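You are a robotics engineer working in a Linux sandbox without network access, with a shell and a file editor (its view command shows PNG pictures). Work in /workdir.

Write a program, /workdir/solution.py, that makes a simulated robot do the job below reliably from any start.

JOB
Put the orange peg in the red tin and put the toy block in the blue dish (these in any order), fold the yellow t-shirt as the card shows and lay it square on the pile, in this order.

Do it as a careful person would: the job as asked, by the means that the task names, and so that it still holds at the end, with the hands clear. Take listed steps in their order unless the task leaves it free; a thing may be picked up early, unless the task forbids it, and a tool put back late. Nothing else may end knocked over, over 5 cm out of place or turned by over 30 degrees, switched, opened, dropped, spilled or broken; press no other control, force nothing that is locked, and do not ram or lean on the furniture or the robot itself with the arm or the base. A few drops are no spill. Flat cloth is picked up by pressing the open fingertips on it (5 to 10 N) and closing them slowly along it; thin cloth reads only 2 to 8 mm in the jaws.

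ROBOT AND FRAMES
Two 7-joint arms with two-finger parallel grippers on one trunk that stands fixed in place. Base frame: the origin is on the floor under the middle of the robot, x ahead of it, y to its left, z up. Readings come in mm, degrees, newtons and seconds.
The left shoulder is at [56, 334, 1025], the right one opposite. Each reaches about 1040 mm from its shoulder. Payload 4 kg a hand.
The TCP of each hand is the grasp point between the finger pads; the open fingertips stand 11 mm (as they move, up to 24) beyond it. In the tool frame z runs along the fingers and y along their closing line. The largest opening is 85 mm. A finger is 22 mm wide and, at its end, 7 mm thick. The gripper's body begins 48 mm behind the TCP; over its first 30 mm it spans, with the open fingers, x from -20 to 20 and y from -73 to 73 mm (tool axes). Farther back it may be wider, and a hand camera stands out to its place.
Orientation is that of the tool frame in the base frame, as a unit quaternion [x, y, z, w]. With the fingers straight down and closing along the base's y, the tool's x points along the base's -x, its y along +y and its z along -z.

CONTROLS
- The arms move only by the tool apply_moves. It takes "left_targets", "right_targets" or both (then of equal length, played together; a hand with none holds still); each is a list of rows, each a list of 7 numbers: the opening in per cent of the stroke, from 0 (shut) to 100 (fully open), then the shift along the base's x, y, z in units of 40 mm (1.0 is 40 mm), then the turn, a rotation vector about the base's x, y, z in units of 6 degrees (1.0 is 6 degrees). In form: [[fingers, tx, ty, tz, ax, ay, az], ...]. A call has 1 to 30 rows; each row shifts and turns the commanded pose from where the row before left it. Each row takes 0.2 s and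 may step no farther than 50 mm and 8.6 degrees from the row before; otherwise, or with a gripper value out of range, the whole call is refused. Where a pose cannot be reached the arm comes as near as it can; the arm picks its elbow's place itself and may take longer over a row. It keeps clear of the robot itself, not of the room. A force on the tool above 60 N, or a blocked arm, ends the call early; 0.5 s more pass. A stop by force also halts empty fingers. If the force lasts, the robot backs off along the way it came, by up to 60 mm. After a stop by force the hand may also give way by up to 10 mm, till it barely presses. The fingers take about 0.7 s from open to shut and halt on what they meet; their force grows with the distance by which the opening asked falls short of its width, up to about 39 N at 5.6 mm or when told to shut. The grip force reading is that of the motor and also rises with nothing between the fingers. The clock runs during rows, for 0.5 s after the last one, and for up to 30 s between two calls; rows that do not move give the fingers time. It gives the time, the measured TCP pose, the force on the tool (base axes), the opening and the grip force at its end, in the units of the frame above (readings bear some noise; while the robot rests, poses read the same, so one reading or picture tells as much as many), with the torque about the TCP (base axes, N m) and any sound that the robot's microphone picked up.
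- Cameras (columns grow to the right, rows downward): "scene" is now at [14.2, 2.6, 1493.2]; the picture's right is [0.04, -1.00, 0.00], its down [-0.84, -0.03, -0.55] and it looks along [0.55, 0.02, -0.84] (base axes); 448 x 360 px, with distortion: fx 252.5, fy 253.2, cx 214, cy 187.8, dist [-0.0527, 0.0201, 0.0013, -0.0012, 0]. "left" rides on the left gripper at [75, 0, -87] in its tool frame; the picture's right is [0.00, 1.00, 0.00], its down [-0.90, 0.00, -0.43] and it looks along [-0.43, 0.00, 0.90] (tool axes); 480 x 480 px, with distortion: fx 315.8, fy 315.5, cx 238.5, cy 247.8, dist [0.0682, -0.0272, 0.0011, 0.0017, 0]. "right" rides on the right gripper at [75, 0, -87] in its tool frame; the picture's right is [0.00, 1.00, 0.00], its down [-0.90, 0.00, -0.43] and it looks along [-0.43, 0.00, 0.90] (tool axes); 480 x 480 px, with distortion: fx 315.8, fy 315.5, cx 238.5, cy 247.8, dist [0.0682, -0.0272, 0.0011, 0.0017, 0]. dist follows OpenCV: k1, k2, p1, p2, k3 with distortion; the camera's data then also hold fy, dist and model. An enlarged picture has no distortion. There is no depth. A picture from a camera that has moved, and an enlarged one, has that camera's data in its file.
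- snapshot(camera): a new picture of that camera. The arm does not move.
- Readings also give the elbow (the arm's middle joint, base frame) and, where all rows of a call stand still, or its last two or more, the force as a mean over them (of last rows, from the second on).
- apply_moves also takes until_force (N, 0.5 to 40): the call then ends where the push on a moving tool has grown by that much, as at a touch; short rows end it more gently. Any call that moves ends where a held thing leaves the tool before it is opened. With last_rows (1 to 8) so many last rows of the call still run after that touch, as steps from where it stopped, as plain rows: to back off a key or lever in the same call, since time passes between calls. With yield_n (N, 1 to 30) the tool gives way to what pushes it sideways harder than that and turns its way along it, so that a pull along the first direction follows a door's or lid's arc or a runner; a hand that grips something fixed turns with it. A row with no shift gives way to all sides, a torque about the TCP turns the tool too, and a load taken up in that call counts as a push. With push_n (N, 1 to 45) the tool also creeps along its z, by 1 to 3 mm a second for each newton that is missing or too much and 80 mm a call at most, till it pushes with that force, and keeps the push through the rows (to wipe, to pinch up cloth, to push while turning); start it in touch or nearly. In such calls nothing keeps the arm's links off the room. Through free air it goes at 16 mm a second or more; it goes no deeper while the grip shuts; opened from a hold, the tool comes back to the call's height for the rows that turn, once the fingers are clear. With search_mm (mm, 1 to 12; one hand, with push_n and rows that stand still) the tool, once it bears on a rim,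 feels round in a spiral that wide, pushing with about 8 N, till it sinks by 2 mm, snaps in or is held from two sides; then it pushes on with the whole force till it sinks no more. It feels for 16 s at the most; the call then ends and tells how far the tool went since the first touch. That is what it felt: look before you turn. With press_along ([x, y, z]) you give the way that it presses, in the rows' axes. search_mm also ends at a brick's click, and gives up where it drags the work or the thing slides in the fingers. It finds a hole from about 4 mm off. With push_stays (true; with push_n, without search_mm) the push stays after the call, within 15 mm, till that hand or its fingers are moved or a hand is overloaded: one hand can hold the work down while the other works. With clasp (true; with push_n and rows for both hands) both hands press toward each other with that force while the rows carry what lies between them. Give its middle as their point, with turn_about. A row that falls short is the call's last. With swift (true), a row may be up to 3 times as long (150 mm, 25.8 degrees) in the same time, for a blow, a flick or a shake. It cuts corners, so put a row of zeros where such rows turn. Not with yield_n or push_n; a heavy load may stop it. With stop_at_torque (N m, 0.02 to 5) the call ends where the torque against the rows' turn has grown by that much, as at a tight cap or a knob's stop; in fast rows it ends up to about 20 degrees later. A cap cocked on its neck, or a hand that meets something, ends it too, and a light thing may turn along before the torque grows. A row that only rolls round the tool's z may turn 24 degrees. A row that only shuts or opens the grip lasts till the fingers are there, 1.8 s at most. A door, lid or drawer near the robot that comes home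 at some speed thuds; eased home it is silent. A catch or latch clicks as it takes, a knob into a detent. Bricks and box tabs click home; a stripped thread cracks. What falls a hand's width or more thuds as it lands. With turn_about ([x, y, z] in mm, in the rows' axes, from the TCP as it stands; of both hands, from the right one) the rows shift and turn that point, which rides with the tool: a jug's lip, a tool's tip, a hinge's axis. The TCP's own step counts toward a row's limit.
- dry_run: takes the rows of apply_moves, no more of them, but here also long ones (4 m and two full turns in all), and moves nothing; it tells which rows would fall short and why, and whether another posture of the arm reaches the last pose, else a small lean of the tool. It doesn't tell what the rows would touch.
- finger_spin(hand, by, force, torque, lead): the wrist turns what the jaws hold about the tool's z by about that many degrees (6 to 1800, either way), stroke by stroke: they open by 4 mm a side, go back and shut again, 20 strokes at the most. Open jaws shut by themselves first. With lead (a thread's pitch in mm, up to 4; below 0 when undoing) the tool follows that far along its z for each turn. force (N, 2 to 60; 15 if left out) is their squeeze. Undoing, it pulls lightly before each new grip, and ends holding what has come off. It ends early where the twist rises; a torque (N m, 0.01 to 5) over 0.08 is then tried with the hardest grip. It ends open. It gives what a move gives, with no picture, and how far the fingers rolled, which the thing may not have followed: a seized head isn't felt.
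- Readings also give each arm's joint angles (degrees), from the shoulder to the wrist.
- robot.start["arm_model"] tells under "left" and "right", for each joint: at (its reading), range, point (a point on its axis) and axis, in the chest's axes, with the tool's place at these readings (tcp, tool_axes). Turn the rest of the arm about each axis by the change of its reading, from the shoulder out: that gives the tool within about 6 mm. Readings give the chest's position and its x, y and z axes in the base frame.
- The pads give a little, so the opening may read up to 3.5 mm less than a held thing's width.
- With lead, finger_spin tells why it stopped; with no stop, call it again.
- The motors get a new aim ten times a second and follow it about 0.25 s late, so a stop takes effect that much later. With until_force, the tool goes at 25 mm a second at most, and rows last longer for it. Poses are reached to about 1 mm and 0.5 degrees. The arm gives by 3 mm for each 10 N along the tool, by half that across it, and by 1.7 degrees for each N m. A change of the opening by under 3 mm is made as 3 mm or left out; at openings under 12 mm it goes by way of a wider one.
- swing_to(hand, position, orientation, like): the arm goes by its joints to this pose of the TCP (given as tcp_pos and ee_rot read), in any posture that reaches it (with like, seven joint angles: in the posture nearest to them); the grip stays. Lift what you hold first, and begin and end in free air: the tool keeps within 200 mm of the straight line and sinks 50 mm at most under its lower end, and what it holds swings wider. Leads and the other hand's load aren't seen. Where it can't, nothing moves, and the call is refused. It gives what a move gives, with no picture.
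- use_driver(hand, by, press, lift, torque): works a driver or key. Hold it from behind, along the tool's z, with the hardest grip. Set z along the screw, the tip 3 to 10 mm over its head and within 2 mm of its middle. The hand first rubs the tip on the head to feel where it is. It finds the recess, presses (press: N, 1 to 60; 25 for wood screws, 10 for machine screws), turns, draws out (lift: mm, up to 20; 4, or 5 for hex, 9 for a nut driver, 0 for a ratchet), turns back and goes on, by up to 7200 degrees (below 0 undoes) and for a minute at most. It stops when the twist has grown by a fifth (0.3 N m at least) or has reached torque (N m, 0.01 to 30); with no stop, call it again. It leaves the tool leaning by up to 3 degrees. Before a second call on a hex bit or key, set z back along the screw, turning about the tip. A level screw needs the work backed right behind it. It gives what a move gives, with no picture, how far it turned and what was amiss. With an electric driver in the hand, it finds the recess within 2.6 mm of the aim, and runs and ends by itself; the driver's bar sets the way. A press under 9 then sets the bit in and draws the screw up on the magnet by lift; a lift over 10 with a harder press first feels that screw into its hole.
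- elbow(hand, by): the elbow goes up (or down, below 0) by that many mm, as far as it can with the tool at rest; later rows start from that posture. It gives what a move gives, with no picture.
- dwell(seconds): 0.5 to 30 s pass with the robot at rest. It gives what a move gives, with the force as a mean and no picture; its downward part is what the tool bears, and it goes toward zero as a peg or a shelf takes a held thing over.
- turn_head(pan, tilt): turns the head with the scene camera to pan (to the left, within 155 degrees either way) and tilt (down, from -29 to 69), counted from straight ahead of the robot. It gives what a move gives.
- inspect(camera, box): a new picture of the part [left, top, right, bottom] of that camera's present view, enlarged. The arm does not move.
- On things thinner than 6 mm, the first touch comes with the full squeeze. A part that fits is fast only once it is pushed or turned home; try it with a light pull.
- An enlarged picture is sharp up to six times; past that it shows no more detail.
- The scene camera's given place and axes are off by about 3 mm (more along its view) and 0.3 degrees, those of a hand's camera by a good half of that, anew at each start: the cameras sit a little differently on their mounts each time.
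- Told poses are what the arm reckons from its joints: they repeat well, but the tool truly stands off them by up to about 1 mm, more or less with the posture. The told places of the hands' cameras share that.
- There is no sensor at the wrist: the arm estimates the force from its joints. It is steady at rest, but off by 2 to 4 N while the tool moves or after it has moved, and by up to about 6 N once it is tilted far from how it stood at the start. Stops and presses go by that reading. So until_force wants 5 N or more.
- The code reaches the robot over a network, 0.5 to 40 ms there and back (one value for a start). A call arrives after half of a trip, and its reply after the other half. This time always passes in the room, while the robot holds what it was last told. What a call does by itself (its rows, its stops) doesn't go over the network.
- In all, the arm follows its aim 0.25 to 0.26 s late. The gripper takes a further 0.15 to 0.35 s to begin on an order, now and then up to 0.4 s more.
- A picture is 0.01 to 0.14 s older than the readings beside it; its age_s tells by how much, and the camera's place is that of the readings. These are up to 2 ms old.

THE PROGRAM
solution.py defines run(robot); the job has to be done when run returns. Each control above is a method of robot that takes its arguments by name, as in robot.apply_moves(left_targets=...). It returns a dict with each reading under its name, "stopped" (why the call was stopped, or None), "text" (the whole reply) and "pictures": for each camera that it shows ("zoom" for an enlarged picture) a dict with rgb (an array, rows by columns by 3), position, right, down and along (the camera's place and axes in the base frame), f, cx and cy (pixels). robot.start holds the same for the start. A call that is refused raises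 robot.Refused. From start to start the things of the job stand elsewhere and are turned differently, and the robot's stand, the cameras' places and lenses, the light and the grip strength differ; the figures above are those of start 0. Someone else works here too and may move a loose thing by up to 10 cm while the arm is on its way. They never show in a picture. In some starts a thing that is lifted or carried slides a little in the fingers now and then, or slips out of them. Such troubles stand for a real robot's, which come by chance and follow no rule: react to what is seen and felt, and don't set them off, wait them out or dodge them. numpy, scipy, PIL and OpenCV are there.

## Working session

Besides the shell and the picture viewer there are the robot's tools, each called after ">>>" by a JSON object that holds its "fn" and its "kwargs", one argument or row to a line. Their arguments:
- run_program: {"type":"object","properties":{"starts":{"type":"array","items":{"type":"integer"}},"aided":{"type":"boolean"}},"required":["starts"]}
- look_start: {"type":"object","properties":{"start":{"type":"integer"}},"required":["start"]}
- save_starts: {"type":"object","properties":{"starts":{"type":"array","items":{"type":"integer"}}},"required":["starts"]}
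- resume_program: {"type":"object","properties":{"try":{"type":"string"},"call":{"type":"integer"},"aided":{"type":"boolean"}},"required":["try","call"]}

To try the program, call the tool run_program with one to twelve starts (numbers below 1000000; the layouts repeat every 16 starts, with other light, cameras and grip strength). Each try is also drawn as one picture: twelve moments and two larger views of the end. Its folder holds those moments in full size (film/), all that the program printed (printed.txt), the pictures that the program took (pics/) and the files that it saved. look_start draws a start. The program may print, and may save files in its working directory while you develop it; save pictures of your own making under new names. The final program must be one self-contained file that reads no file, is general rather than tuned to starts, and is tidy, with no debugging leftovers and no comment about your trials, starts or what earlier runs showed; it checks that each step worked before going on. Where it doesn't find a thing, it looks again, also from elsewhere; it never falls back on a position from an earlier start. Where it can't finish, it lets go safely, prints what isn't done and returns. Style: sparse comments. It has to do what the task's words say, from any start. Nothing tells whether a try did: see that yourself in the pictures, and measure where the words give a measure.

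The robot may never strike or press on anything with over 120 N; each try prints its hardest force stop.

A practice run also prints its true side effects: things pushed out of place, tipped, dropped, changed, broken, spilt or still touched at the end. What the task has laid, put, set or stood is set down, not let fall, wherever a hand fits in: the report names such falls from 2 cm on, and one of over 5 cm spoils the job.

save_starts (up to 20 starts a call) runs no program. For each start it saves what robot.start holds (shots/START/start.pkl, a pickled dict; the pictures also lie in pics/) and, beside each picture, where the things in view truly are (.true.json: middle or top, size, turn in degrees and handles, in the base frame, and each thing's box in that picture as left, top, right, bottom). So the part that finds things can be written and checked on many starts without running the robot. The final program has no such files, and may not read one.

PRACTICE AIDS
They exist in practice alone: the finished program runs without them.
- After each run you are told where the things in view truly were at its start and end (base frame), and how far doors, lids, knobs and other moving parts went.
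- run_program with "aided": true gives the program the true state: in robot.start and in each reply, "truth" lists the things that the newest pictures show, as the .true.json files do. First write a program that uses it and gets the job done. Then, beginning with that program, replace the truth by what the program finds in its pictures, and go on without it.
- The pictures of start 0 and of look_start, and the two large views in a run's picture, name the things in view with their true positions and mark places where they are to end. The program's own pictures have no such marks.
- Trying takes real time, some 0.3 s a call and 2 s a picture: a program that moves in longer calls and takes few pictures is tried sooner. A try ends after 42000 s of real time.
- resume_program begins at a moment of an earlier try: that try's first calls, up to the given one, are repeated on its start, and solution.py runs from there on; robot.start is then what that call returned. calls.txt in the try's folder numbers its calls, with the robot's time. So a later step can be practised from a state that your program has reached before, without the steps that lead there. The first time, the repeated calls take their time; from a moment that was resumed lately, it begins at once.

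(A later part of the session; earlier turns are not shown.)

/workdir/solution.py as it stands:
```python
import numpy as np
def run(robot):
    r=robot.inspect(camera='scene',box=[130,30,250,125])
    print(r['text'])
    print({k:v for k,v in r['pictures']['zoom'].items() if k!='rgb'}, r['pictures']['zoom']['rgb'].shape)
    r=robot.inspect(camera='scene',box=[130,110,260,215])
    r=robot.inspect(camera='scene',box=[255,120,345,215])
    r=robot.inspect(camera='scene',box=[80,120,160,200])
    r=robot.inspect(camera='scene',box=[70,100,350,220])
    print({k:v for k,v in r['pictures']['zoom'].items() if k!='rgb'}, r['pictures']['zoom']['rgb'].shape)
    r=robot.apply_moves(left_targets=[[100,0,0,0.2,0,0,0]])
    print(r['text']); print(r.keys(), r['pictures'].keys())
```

View /tmp/a.png

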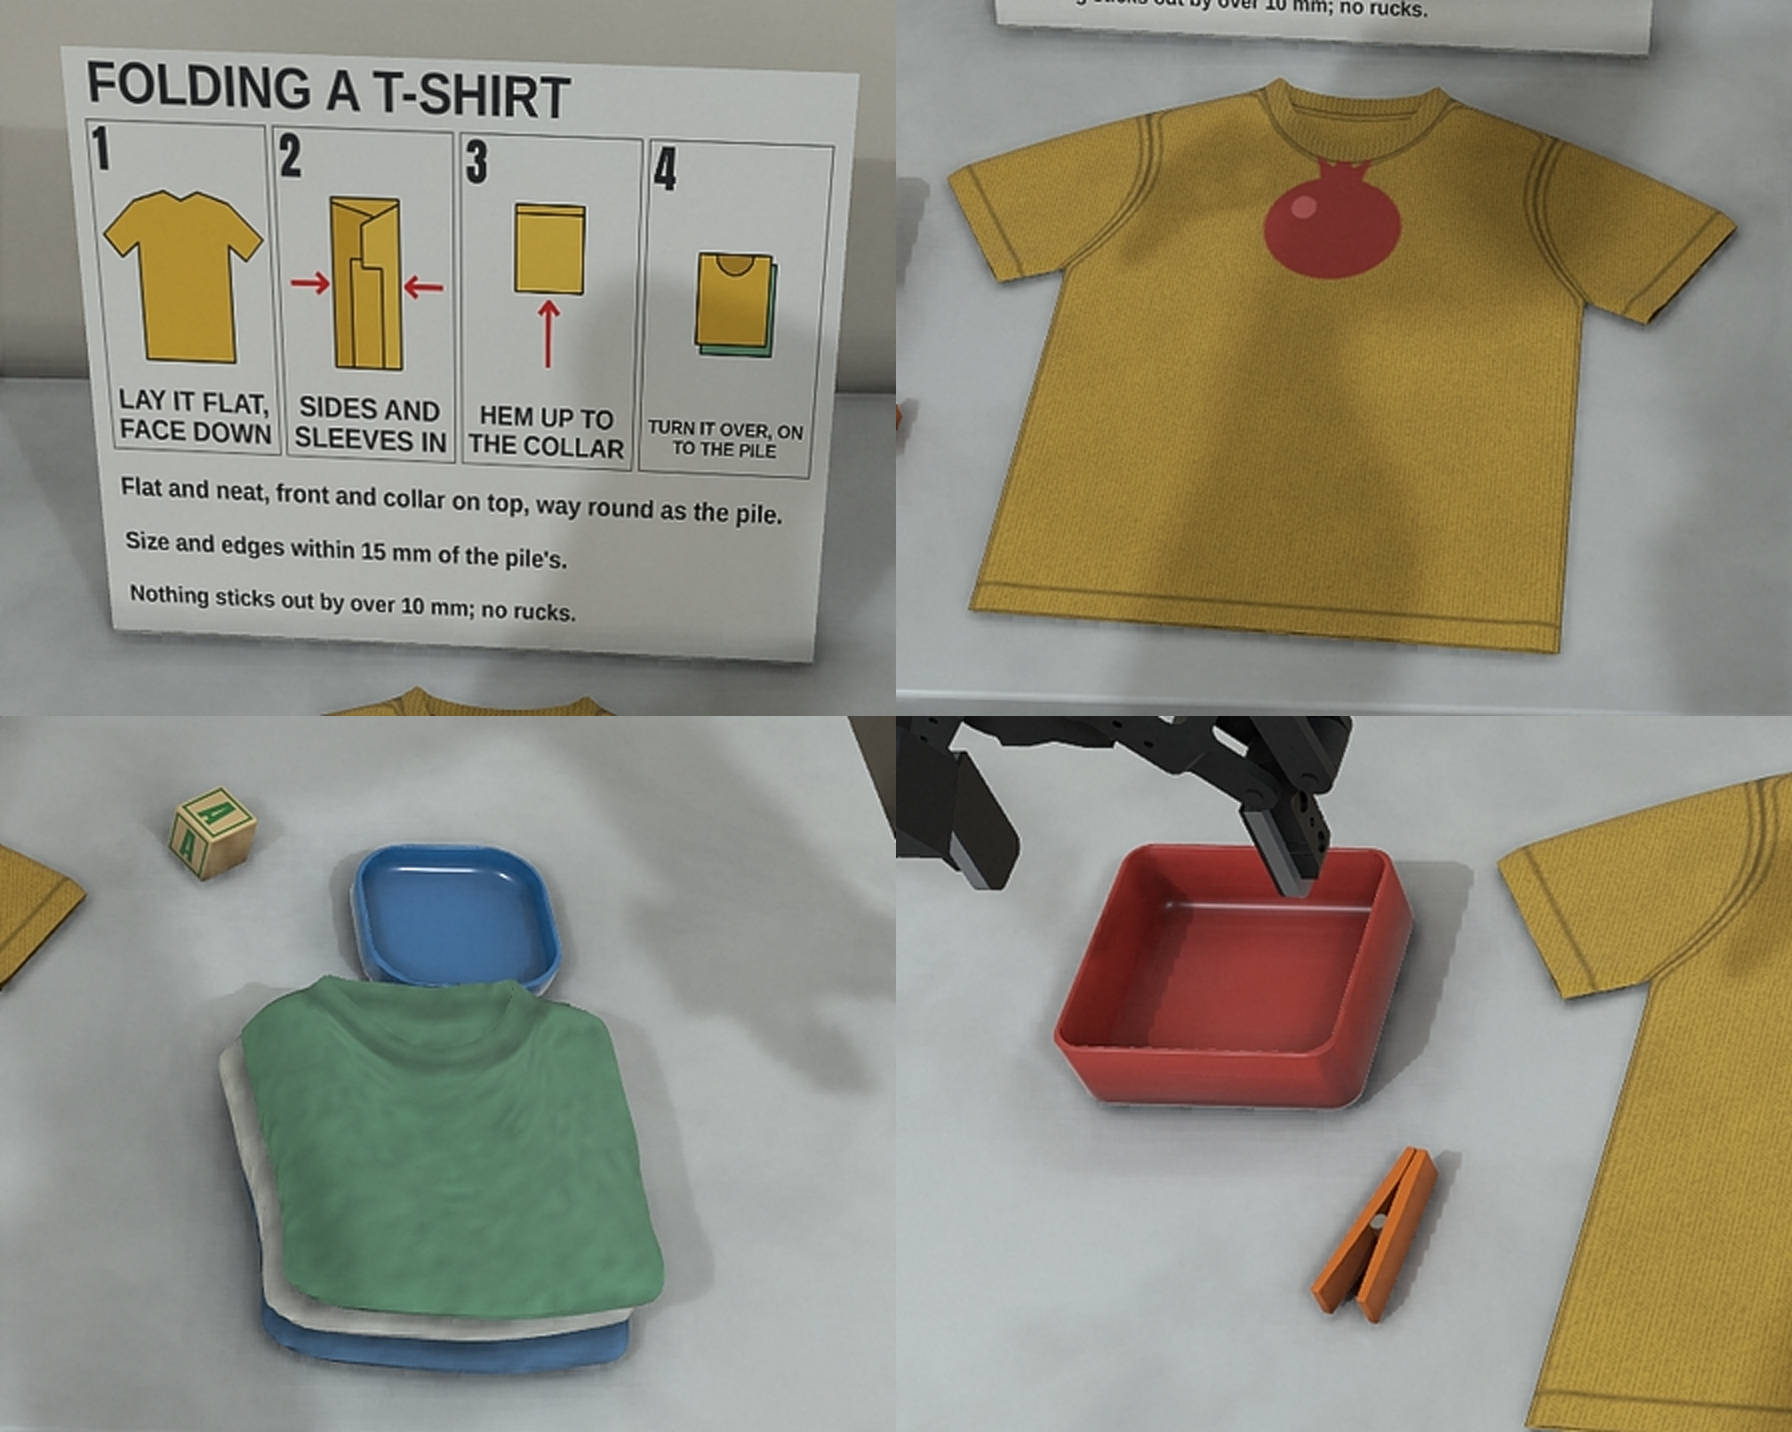

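View /workdir/runs/002_start0/film.png

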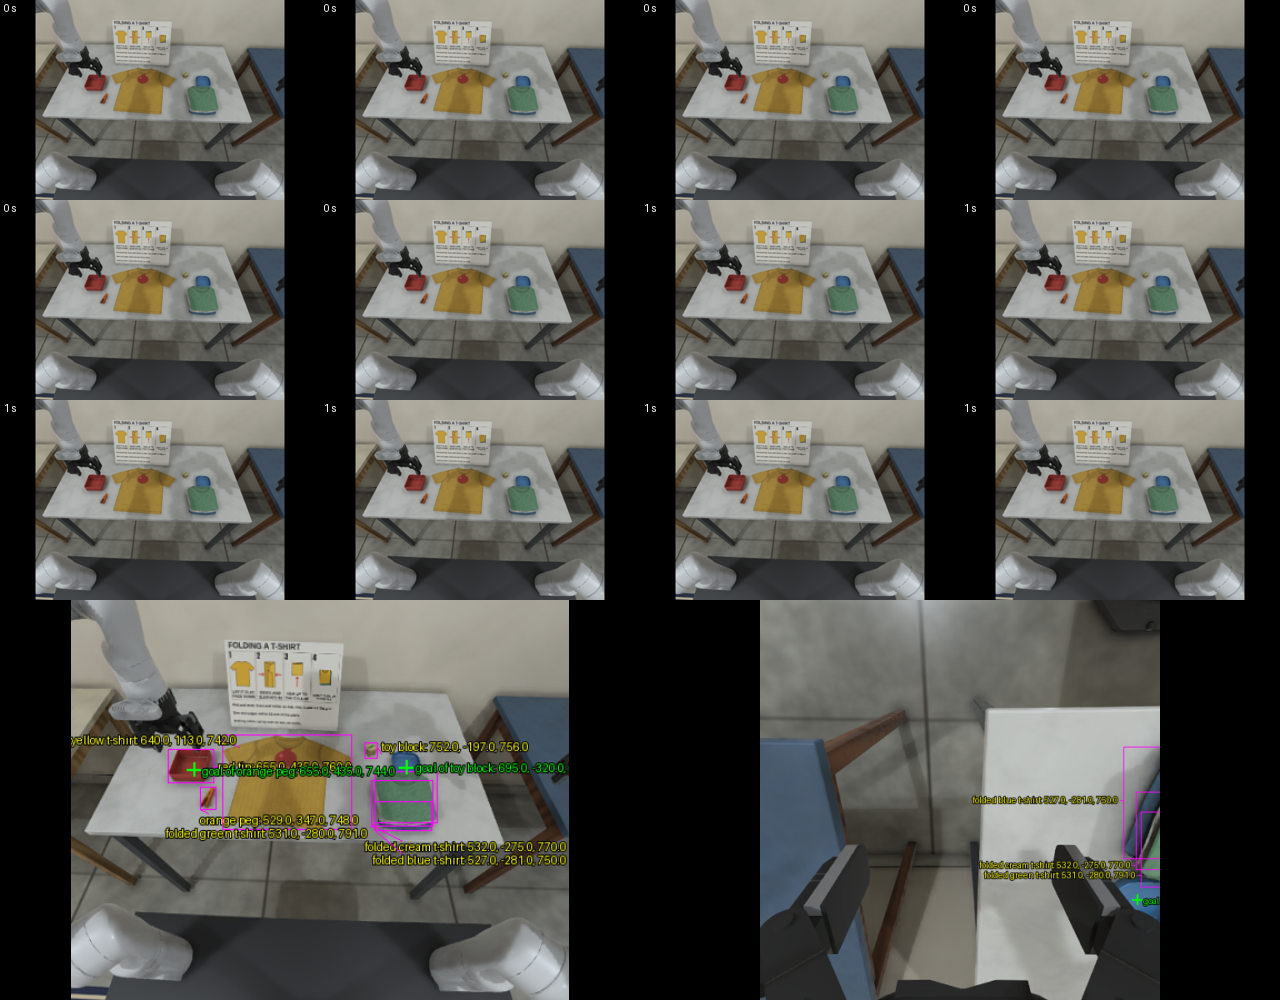

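```bash
cd /workdir; mkdir -p dev; cat > dev/vis.py <<'E'
import json, cv2, numpy as np, pickle
def load(f):
    p={k:(np.array(v) if isinstance(v,list) else v) for k,v in json.load(open(f.replace('.png','.json'))).items()}
    p['rgb']=cv2.imread(f)[:,:,::-1].copy(); return p
def project(p,P):
    d=np.asarray(P,float)-p['position']
    z=d@p['along']; x=d@p['right']/z; y=d@p['down']/z
    if 'dist' in p:
        k1,k2,p1,p2,k3=p['dist']; r=x*x+y*y; s=1+r*(k1+r*(k2+r*k3))
        x,y=x*s+2*p1*x*y+p2*(r+2*x*x), y*s+p1*(r+2*y*y)+2*p2*x*y
    return np.stack([p['f']*x+p['cx'],p.get('fy',p['f'])*y+p['cy']],-1)
def ortho(p,z=742,x0=300,x1=1100,y0=-700,y1=700,s=1.0,grid=True):
    X,Y=np.meshgrid(np.arange(x1,x0,-s),np.arange(y1,y0,-s),indexing='ij')
    uv=project(p,np.stack([X,Y,np.full_like(X,z,dtype=float)],-1)).astype(np.float32)
    im=cv2.remap(p['rgb'],uv[...,0],uv[...,1],cv2.INTER_CUBIC)[:,:,::-1].copy()
    if grid:
        for x in range(int(np.ceil(x0/50)*50),int(x1),50):
            for y in range(int(np.ceil(y0/50)*50),int(y1),50):
                cv2.circle(im,(int((y1-y)/s),int((x1-x)/s)),1,(255,0,255),-1)
            if x%100==0: cv2.putText(im,str(x),(0,int((x1-x)/s)+4),0,0.4,(255,0,0))
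        for y in range(int(np.ceil(y0/100)*100),int(y1),100): cv2.putText(im,str(y),(int((y1-y)/s)-12,12),0,0.4,(255,0,0))
    return im
E
python3 -c "
import sys; sys.path.insert(0,'dev')
from vis import *
cv2.imwrite('/tmp/a.png',ortho(load('runs/002_start0/pics/005_zoom.png'),y0=-600,y1=700))
ims=[cv2.resize(ortho(load(f'shots/{i}/pics/000_scene.png'),s=2,x0=300,x1=1100,y0=-750,y1=750),None,fx=0.62,fy=0.62,interpolation=cv2.INTER_AREA) for i in range(16)]
cv2.imwrite('/tmp/b.png',np.vstack([np.hstack(ims[r*4:r*4+4]) for r in range(4)]))
"
```

```text
(no output)
```

View /tmp/a.png

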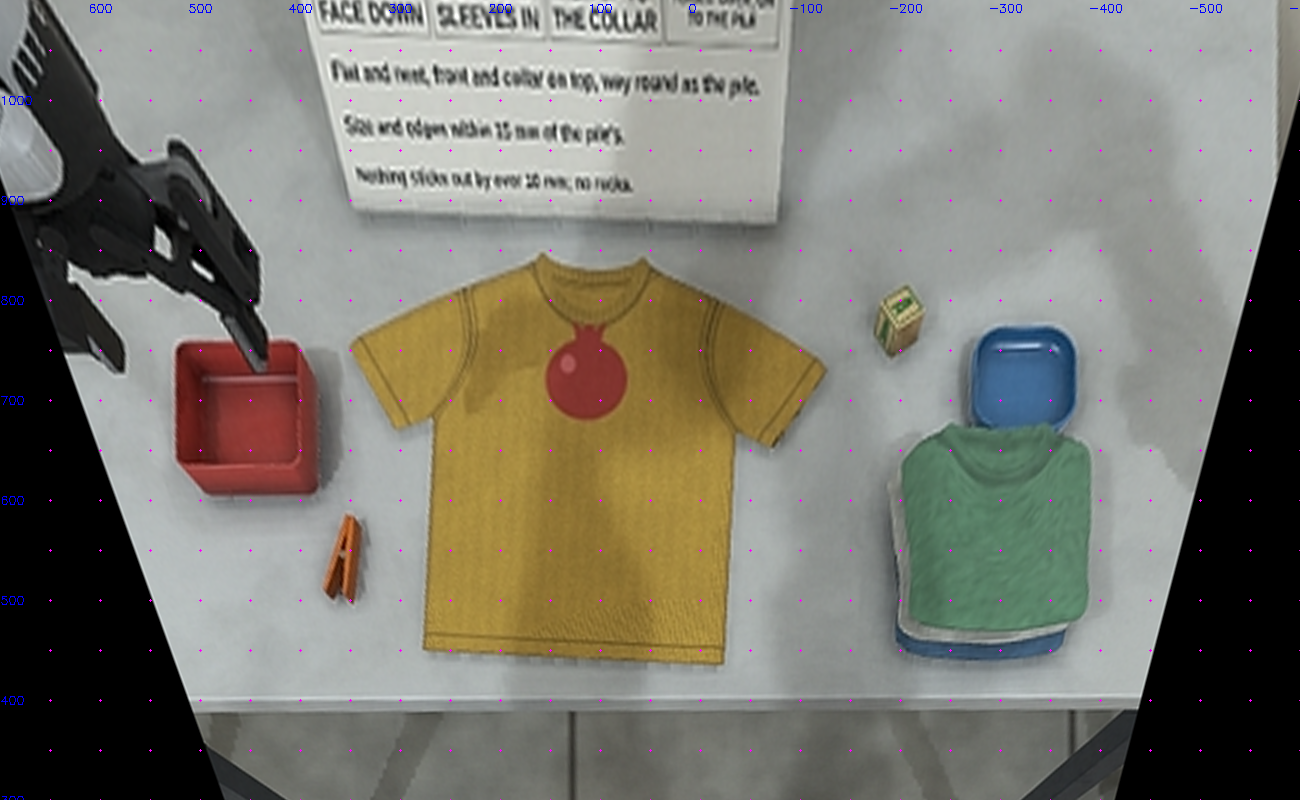

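View /tmp/b.png

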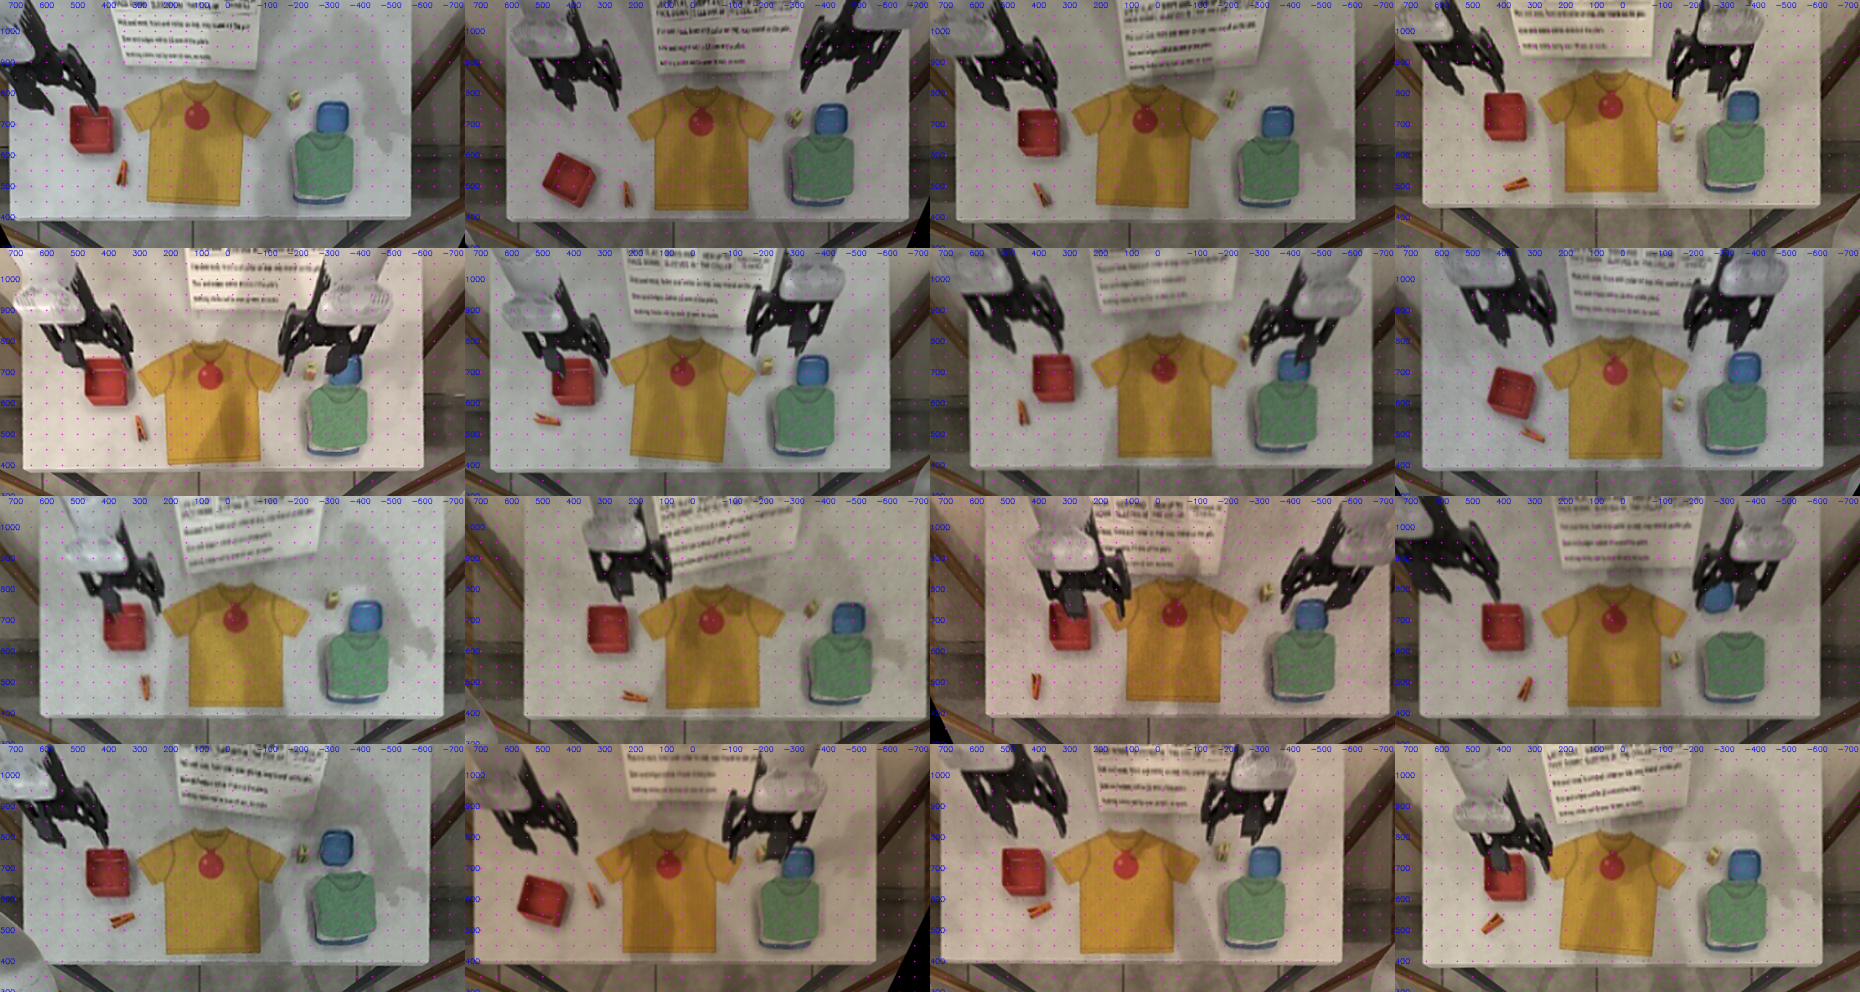

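```bash
cd /workdir; cat > dev/lib.py <<'E'
import time
import cv2
import numpy as np
from scipy.spatial.transform import Rotation as Rot

HANDS = ("left", "right")
DOWN = Rot.from_quat([0, 1, 0, 0])


def attitude(yaw, lean=(0, 0, 0)):
    """Fingers down, turned by yaw about the vertical, then leaned by a rotation vector (degrees)."""
    return Rot.from_rotvec(lean, degrees=True) * Rot.from_euler("z", yaw, degrees=True) * DOWN


def project(p, P):
    d = np.asarray(P, float) - p["position"]
    z = d @ p["along"]
    x, y = d @ p["right"] / z, d @ p["down"] / z
    if "dist" in p:
        k1, k2, p1, p2, k3 = p["dist"]
        r = x * x + y * y
        s = 1 + r * (k1 + r * (k2 + r * k3))
        x, y = x * s + 2 * p1 * x * y + p2 * (r + 2 * x * x), y * s + p1 * (r + 2 * y * y) + 2 * p2 * x * y
    return np.stack([p["f"] * x + p["cx"], p.get("fy", p["f"]) * y + p["cy"]], -1)


class Rig:
    def __init__(self, robot):
        self.robot = robot
        self.now = robot.start
        self.grip = {h: min(100.0, self.now[h + "_gripper_width"] / 0.85) for h in HANDS}
        for h in HANDS:
            if self.grip[h] < 18 and self.now[h + "_grip_force"] > 10:
                self.grip[h] = 0
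        self.scene = robot.start.get("pictures", {}).get("scene")

    def pos(self, h):
        return np.array(self.now[h + "_tcp_pos"], float)

    def rot(self, h):
        return Rot.from_quat(self.now[h + "_ee_rot"])

    def width(self, h):
        return self.now[h + "_gripper_width"]

    def log(self, tag):
        n = self.now
        print(f"{tag} t={n['t']}", "STOP " + str(n["stopped"]) if n["stopped"] else "")
        for h in HANDS:
            print("   ", h[0], n[h + "_tcp_pos"], "F", n[h + "_ft_force"], "w", n[h + "_gripper_width"], n[h + "_grip_force"], "q", n[h + "_joint angles"])
        if "truth" in n:
            for t in (n["truth"]["things"] if isinstance(n["truth"], dict) else n["truth"]):
                if t["name"].startswith("yellow"):
                    print("    truth", {k: v for k, v in t.items() if k not in ("name", "box", "corners")})

    def send(self, rows, **kw):
        self.now = self.robot.apply_moves(**{h + "_targets": r for h, r in rows.items()}, **kw)
        for h, r in rows.items():
            self.grip[h] = r[-1][0]
        return self.now

    def rows(self, paths, step=40.0, turn=8.0):
        """paths: hand -> equally long lists of (position, rotation or None, grip or None)."""
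        at = {h: (self.pos(h), self.rot(h), self.grip[h]) for h in paths}
        out = {h: [] for h in paths}
        for i in range(len(next(iter(paths.values())))):
            legs = {}
            for h, path in paths.items():
                p0, r0, g0 = at[h]
                p, r, g = (list(path[i]) + [None, None])[:3]
                p = p0 if p is None else np.asarray(p, float)
                r, g = r0 if r is None else r, g0 if g is None else g
                legs[h] = (p - p0, (r * r0.inv()).as_rotvec(degrees=True), g0, g)
                at[h] = (p, r, g)
            n = max(max(np.linalg.norm(d) / step, np.linalg.norm(w) / turn) for d, w, _, _ in legs.values())
            n = max(1, int(np.ceil(n - 1e-6)))
            for h, (d, w, g0, g) in legs.items():
                out[h] += [[float(g0 + (g - g0) * (k + 1) / n), *map(float, d / n / 40), *map(float, w / n / 6)] for k in range(n)]
        return out

    def move(self, paths, step=40.0, turn=8.0, **kw):
        rows = self.rows(paths, step, turn)
        n = len(next(iter(rows.values())))
        size = int(np.ceil(n / np.ceil(n / 30)))
        for i in range(0, n, size):
            if self.send({h: r[i:i + size] for h, r in rows.items()}, **kw)["stopped"]:
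                break
        return self.now

    def dry(self, paths, step=40.0, turn=8.0):
        rows = self.rows(paths, step, turn)
        return self.robot.dry_run(**{h + "_targets": r for h, r in rows.items()})

    def still(self, grips, **kw):
        return self.send({h: [[float(g), 0, 0, 0, 0, 0, 0] for g in gs] for h, gs in grips.items()}, **kw)

    def zoom(self, pts, pad=6):
        if self.scene is None:
            self.scene = self.robot.snapshot(camera="scene")["pictures"]["scene"]
        uv = project(self.scene, np.array(pts, float))
        lo, hi = uv.min(0) - pad, uv.max(0) + pad
        box = [int(max(0, lo[0])), int(max(0, lo[1])), int(min(448, hi[0])), int(min(360, hi[1]))]
        return self.robot.inspect(camera="scene", box=box)["pictures"]["zoom"]

    def snap(self, cam):
        return self.robot.snapshot(camera=cam)["pictures"][cam]

E
cat > dev/e1.py <<'E'
def run(robot):
    g=Rig(robot); T0=time.time()
    cy=-10
    S={'left':1,'right':-1}
    # turn cameras outward
    g.move({h:[([560,cy+s*230,1000],attitude(s*90)),([620,cy+s*230,980],attitude(s*180)),([700,cy+s*125,900],attitude(s*270))] for h,s in S.items()},step=48,turn=8.5)
    g.log('over'); print(time.time()-T0)
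    g.move({h:[([768,cy+s*125,775],attitude(s*270),50)] for h,s in S.items()})
    g.log('near'); print(time.time()-T0)
    g.snap('left')
    g.move({h:[([768,cy+s*125,745],None,50)] for h,s in S.items()},step=5,until_force=5)
    g.log('touch'); print(time.time()-T0); print(g.now['text'])
    g.still({h:[50]*4 for h in S},push_n=7)
    g.log('press'); print(time.time()-T0); print(g.now['text'])
    g.snap('left')
    g.still({h:list(np.linspace(45,0,10))+[0,0] for h in S},push_n=7)
    g.log('shut'); print(time.time()-T0); print(g.now['text'])
    g.snap('left')
    g.move({h:[(g.pos(h)+[-10,0,60],)] for h,s in S.items()},step=15)
    g.log('lift'); print(time.time()-T0)
    g.snap('left'); g.zoom([[400,250,740],[400,-270,740],[850,250,850],[850,-270,850]])
    g.move({h:[([640,cy+s*125,1000],),([640,cy+s*125,1200],)] for h,s in S.items()},step=30)
    g.log('hang'); print(time.time()-T0)
    g.snap('left'); g.zoom([[400,250,740],[400,-270,740],[640,250,1250],[640,-270,1250]])
E
cat dev/lib.py dev/e1.py > solution.py
```

```text
(no output)
```

>>> {"fn": "run_program", "kwargs": {
  "starts": [1],
  "aided": true
}}

```text
start 1: the program ran to its end; ended at 25 s after 15 calls; force stops 0; side effects: kt tee is still touched; picture: runs/003_start1/film.png
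truly, at the start (base frame, mm): orange peg middle [466.0, 226.0, 748.0], turned 7.0 degrees; red tin top [501.0, 402.0, 744.0], turned -116.0 degrees; toy block middle [700.0, -307.0, 756.0], turned -131.0 degrees; blue dish top [695.0, -420.0, 744.0], turned -90.0 degrees; yellow t-shirt middle [625.0, -10.0, 742.0], its own corners (two of the hem, then the upper outer ends) [[420.0, 141.0, 742.0], [420.0, -161.0, 743.0], [726.0, -240.0, 743.0], [726.0, 220.0, 743.0]], the middle of its top edge [805.0, -10.0, 742.0], 100% lying open; folded green t-shirt middle [531.0, -380.0, 791.0], turned -90.0 degrees; folded cream t-shirt middle [532.0, -375.0, 770.0], turned -89.0 degrees; folded blue t-shirt middle [527.0, -381.0, 750.0], turned -91.0 degrees; red tin middle [501.0, 402.0, 760.0], turned -116.0 degrees; blue dish middle [695.0, -420.0, 750.0], turned -90.0 degrees
truly, at the end (base frame, mm): orange peg middle [466.0, 226.0, 748.0], turned 7.0 degrees; red tin top [501.0, 402.0, 744.0], turned -116.0 degrees; toy block middle [700.0, -307.0, 756.0], turned -131.0 degrees; blue dish top [695.0, -420.0, 744.0], turned -90.0 degrees; yellow t-shirt middle [637.0, -10.0, 967.0], its own corners (two of the hem, then the upper outer ends) [[630.0, 134.0, 765.0], [613.0, -147.0, 770.0], [618.0, -228.0, 1060.0], [602.0, 188.0, 1047.0]], the middle of its top edge [668.0, -10.0, 1085.0], 17% lying open; folded green t-shirt middle [531.0, -380.0, 791.0], turned -90.0 degrees; folding card middle [955.0, -78.0, 873.0], turned -89.0 degrees; folded cream t-shirt middle [532.0, -375.0, 770.0], turned -89.0 degrees
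ol's z of: [70.0, -280.0]
chest position: [-0.2, 0.0, 1024.8]
chest axes: [[1.0, 0.0, 0.0002], [0.0, 1.0, 0.0], [-0.0002, 0.0, 1.0]]
head pan, tilt: [5.2, 53.3]
shut t=18.1 
    l [763.5, 114.8, 766.3] F [-0.8, -0.6, 6.5] w 3.2 25.4 q [17.4, 84.7, 25.5, 2.4, -25.4, 92.7, -106.2]
    r [767.5, -134.9, 766.1] F [-3.0, 2.4, 6.6] w 3.2 25.1 q [15.3, 85.2, 19.2, 1.4, -19.6, 93.4, -104.8]
    truth {'centre': [642.0, -9.0, 743.0], 'top_z': 760.0, 'own_corners': [[440.0, 143.0, 742.0], [438.0, -158.0, 743.0], [743.0, -237.0, 748.0], [746.0, 218.0, 749.0]], 'lies_open': 0.99, 'neck': [804.0, -10.0, 744.0]}
67.16200566291809
t: 18.1
left_tcp_pos: [763.5, 114.8, 766.3]
left_ee_rot: [0.708, 0.706, 0.002, 0.004]
left_ft_force: [-0.8, -0.6, 6.5]
left_mean force: [-1.26, 0.16, 7.2]
left_wrist_torque: [-0.12, 0.05, -0.1]
left_gripper_width: 3.2
left_grip_force: 25.4
left_joint angles: [17.4, 84.7, 25.5, 2.4, -25.4, 92.7, -106.2]
left_elbow: [461.9, 210.1, 1061.0]
right_tcp_pos: [767.5, -134.9, 766.1]
right_ee_rot: [0.708, -0.706, -0.003, -0.003]
right_ft_force: [-3.0, 2.4, 6.6]
right_mean force: [-2.85, 2.0, 7.17]
right_wrist_torque: [-0.18, -0.13, 0.02]
right_gripper_width: 3.2
right_grip_force: 25.1
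right_joint angles: [15.3, 85.2, 19.2, 1.4, -19.6, 93.4, -104.8]
right_elbow: [466.0, -225.0, 1057.9]
left joints allow a turn about the tool's z of: [280.0, -60.0]
right joints allow a turn about the tool's z of: [70.0, -280.0]
chest position: [-0.3, 0.0, 1024.8]
chest axes: [[1.0, 0.0, 0.0003], [0.0, 1.0, 0.0], [-0.0003, 0.0, 1.0]]
head pan, tilt: [5.2, 53.3]
lift t=19.7 
    l [753.9, 115.2, 821.6] F [0.5, 0.6, 0.5] w 3.2 24.5 q [19.7, 76.6, 28.7, 12.1, -27.9, 92.2, -103.8]
    r [757.8, -135.6, 820.3] F [-0.4, 1.3, 1.0] w 3.2 25.2 q [17.4, 76.4, 21.8, 12.5, -21.6, 91.9, -102.7]
    truth {'centre': [644.0, -8.0, 756.0], 'top_z': 814.0, 'own_corners': [[445.0, 143.0, 742.0], [444.0, -158.0, 742.0], [754.0, -230.0, 758.0], [721.0, 207.0, 774.0]], 'lies_open': 0.89, 'neck': [785.0, -10.0, 786.0]}
83.5428819656372
hang t=25.0 
    l [639.3, 115.8, 1114.8] F [1.1, 0.8, 0.9] w 3.2 25.2 q [20.4, 53.4, 0.9, 8.3, -0.5, 117.7, -109.9]
    r [638.2, -135.1, 1122.9] F [-1.4, 1.6, 0.0] w 3.2 24.7 q [18.4, 51.8, -0.3, 10.4, 0.2, 117.5, -108.5]
    truth {'centre': [637.0, -10.0, 967.0], 'top_z': 1114.0, 'own_corners': [[630.0, 134.0, 765.0], [613.0, -147.0, 770.0], [618.0, -228.0, 1060.0], [602.0, 188.0, 1047.0]], 'lies_open': 0.17, 'neck': [668.0, -10.0, 1085.0]}
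126.96555876731873
```

```bash
cd /workdir; grep -v "^left\|^right\|^chest\|^head" runs/003_start1/printed.txt | head -40; cat > dev/mont.py <<'E'
import sys,glob,cv2,numpy as np
# usage: mont.py run [cols] [size] [first] [last] [pattern]
run=sorted(glob.glob(f'/workdir/runs/{sys.argv[1]}*'))[-1]
a=sys.argv[2:]+[None]*5
cols=int(a[0] or 3); S=int(a[1] or 560); f0=int(a[2] or 1); f1=int(a[3] or 9999); pat=a[4] or ''
fs=[f for f in sorted(glob.glob(run+f'/pics/*{pat}*.png')) if f0<=int(f.split('/')[-1][:3])<=f1]
ims=[]
for f in fs:
    im=cv2.imread(f); s=S/im.shape[1]; im=cv2.resize(im,(S,int(im.shape[0]*s)),interpolation=cv2.INTER_CUBIC if s>1 else cv2.INTER_AREA)
    cv2.putText(im,f.split('/')[-1][:-4],(4,16),0,0.55,(255,0,255),2); ims.append(im)
rows=[]
for i in range(0,len(ims),cols):
    r=ims[i:i+cols]; H=max(x.shape[0] for x in r)
    r=[cv2.copyMakeBorder(x,0,H-x.shape[0],0,0,0) for x in r]+[np.zeros((H,S,3),np.uint8)]*(cols-len(r))
    rows.append(np.hstack(r))
cv2.imwrite('/tmp/a.png',np.vstack(rows)); print(len(fs),np.vstack(rows).shape)
E
python3 dev/mont.py 003 4 440
```

```text
over t=8.0 
    l [700.4, 116.4, 899.4] F [0.5, 0.8, 1.8] w 85.2 0.0 q [25.1, 60.0, 25.0, 36.6, -21.7, 86.2, -100.5]
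    r [700.1, -134.9, 899.9] F [2.0, -0.1, 0.9] w 85.2 0.1 q [21.1, 58.1, 14.0, 39.3, -11.8, 83.5, -102.2]
    truth {'centre': [625.0, -10.0, 742.0], 'top_z': 748.0, 'own_corners': [[420.0, 141.0, 742.0], [420.0, -161.0, 743.0], [726.0, -240.0, 743.0], [726.0, 220.0, 743.0]], 'lies_open': 1.0, 'neck': [805.0, -10.0, 742.0]}
4.710700750350952
near t=10.1 
    l [761.0, 114.9, 784.0] F [0.2, 1.6, 1.8] w 42.8 0.0 q [17.4, 83.5, 24.0, 1.8, -23.7, 94.6, -106.7]
    r [767.3, -136.1, 774.3] F [-1.8, -0.5, 2.0] w 42.0 0.1 q [15.3, 84.7, 13.9, 1.1, -13.9, 94.1, -105.1]
    truth {'centre': [625.0, -10.0, 742.0], 'top_z': 748.0, 'own_corners': [[420.0, 141.0, 742.0], [420.0, -161.0, 743.0], [726.0, -240.0, 743.0], [726.0, 220.0, 743.0]], 'lies_open': 1.0, 'neck': [805.0, -10.0, 742.0]}
6.272122383117676
touch t=11.8 STOP stopped in row 6 (right hand): the force on the tool changed by as much as was asked; the commanded pose now lies on the row's line, as far along as the tool got
    l [763.8, 115.4, 764.5] F [0.4, 0.4, 3.6] w 43.2 0.6 q [17.3, 85.1, 25.7, 1.7, -25.5, 92.9, -106.6]
    r [768.0, -135.1, 764.7] F [-0.9, 2.7, 3.0] w 42.5 0.5 q [15.5, 85.2, 19.4, 1.4, -19.5, 93.3, -105.1]
    truth {'centre': [625.0, -10.0, 742.0], 'top_z': 748.0, 'own_corners': [[420.0, 141.0, 742.0], [420.0, -161.0, 743.0], [727.0, -239.0, 743.0], [726.0, 220.0, 743.0]], 'lies_open': 1.0, 'neck': [805.0, -10.0, 742.0]}
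15.14961838722229
t: 11.8
stopped in row 6 (right hand): the force on the tool changed by as much as was asked; the commanded pose now lies on the row's line, as far along as the tool got
press t=13.1 
    l [763.5, 115.4, 764.2] F [0.9, 0.5, 7.0] w 43.2 0.6 q [17.3, 85.1, 25.6, 1.7, -25.5, 93.0, -106.5]
    r [767.9, -135.3, 764.2] F [-1.1, 2.7, 5.6] w 42.5 0.6 q [15.4, 85.4, 19.4, 1.2, -19.5, 93.4, -105.1]
    truth {'centre': [625.0, -10.0, 742.0], 'top_z': 747.0, 'own_corners': [[420.0, 141.0, 742.0], [420.0, -161.0, 743.0], [727.0, -239.0, 742.0], [726.0, 220.0, 743.0]], 'lies_open': 1.0, 'neck': [805.0, -10.0, 742.0]}
24.460922956466675
t: 13.1
shut t=18.1 
    l [763.5, 114.8, 766.3] F [-0.8, -0.6, 6.5] w 3.2 25.4 q [17.4, 84.7, 25.5, 2.4, -25.4, 92.7, -106.2]
    r [767.5, -134.9, 766.1] F [-3.0, 2.4, 6.6] w 3.2 25.1 q [15.3, 85.2, 19.2, 1.4, -19.6, 93.4, -104.8]
    truth {'centre': [642.0, -9.0, 743.0], 'top_z': 760.0, 'own_corners': [[440.0, 143.0, 742.0], [438.0, -158.0, 743.0], [743.0, -237.0, 748.0], [746.0, 218.0, 749.0]], 'lies_open': 0.99, 'neck': [804.0, -10.0, 744.0]}
67.16200566291809
t: 18.1
lift t=19.7 
    l [753.9, 115.2, 821.6] F [0.5, 0.6, 0.5] w 3.2 24.5 q [19.7, 76.6, 28.7, 12.1, -27.9, 92.2, -103.8]
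    r [757.8, -135.6, 820.3] F [-0.4, 1.3, 1.0] w 3.2 25.2 q [17.4, 76.4, 21.8, 12.5, -21.6, 91.9, -102.7]
    truth {'centre': [644.0, -8.0, 756.0], 'top_z': 814.0, 'own_corners': [[445.0, 143.0, 742.0], [444.0, -158.0, 742.0], [754.0, -230.0, 758.0], [721.0, 207.0, 774.0]], 'lies_open': 0.89, 'neck': [785.0, -10.0, 786.0]}
83.5428819656372
hang t=25.0 
    l [639.3, 115.8, 1114.8] F [1.1, 0.8, 0.9] w 3.2 25.2 q [20.4, 53.4, 0.9, 8.3, -0.5, 117.7, -109.9]
    r [638.2, -135.1, 1122.9] F [-1.4, 1.6, 0.0] w 3.2 24.7 q [18.4, 51.8, -0.3, 10.4, 0.2, 117.5, -108.5]
    truth {'centre': [637.0, -10.0, 967.0], 'top_z': 1114.0, 'own_corners': [[630.0, 134.0, 765.0], [613.0, -147.0, 770.0], [618.0, -228.0, 1060.0], [602.0, 188.0, 1047.0]], 'lies_open': 0.17, 'neck': [668.0, -10.0, 1085.0]}
126.96555876731873
7 (880, 1760, 3)
```

View /tmp/a.png

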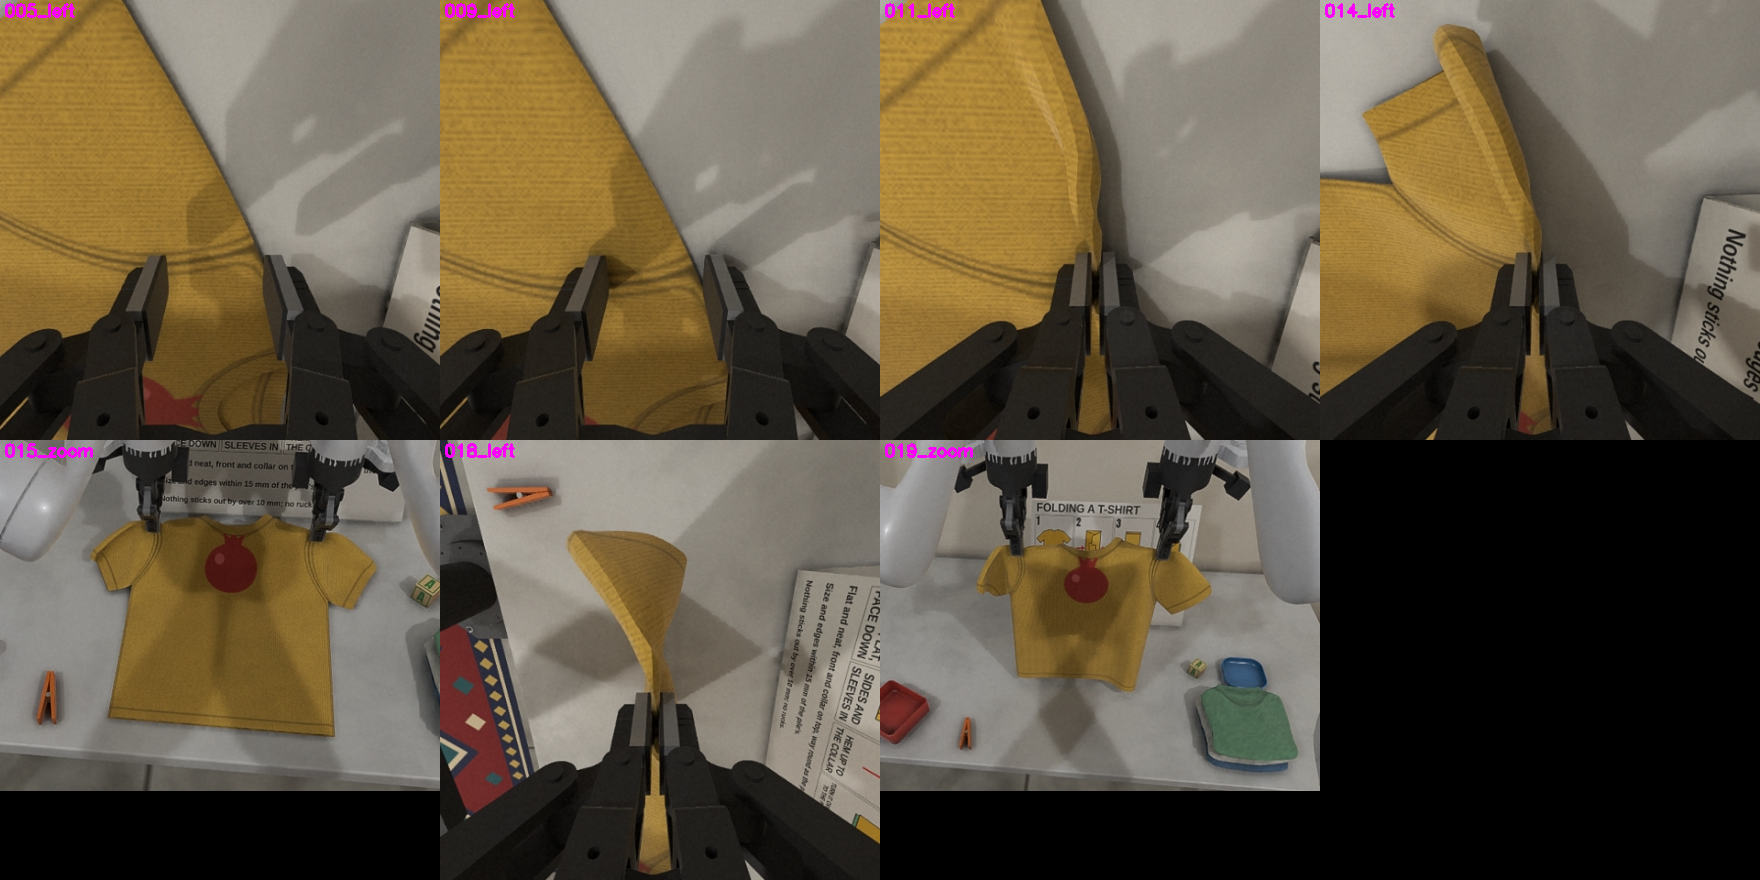

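```bash
cd /workdir; cat > dev/e2.py <<'E'
def run(robot):
    g=Rig(robot); T0=time.time()
    cy=-10
    S={'left':1,'right':-1}
    A=lambda s,p: attitude(s*270,(0,-p,0))
    for pitch in (30,45,60,75,90):
        print(pitch, g.dry({h:[([500,cy+s*70,900],A(s,pitch/2)),([380,cy+s*65,745],A(s,pitch))] for h,s in S.items()},step=100,turn=20)['text'])
    Z=lambda: g.zoom([[350,280,740],[350,-300,740],[850,250,850],[850,-270,850]])
    g.move({h:[([720,cy+s*125,1125],A(s,25)),([790,cy+s*125,1125],A(s,40))] for h,s in S.items()},step=20,turn=5)
    g.log('far'); Z()
    g.move({h:[([750,cy+s*125,1070],A(s,40)),([600,cy+s*125,930],A(s,40))] for h,s in S.items()},step=25)
    g.log('mid'); Z()
    g.move({h:[([470,cy+s*125,800],A(s,40)),([420,cy+s*125,772],A(s,40))] for h,s in S.items()},step=25)
    g.log('low'); Z(); g.snap('left')
    g.still({h:[20,35,35] for h in S})
    g.log('open'); g.snap('left')
    g.move({h:[(g.pos(h)+[-30,0,30],),(g.pos(h)+[-20,s*100,130],A(s,10))] for h,s in S.items()},step=25)
    g.log('up'); Z(); g.snap('left')
    print(time.time()-T0)
E
cat dev/lib.py dev/e2.py > solution.py; cat runs/003_start1/calls.txt
```

```text
1 3.9 s apply_moves
2 8.0 s apply_moves
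3 10.1 s apply_moves
4 10.1 s snapshot
5 11.8 s apply_moves
6 13.1 s apply_moves
7 13.2 s snapshot
8 18.1 s apply_moves
9 18.1 s snapshot
10 19.7 s apply_moves
11 19.7 s snapshot
12 19.8 s inspect
13 25.0 s apply_moves
14 25.0 s snapshot
15 25.0 s inspect
```

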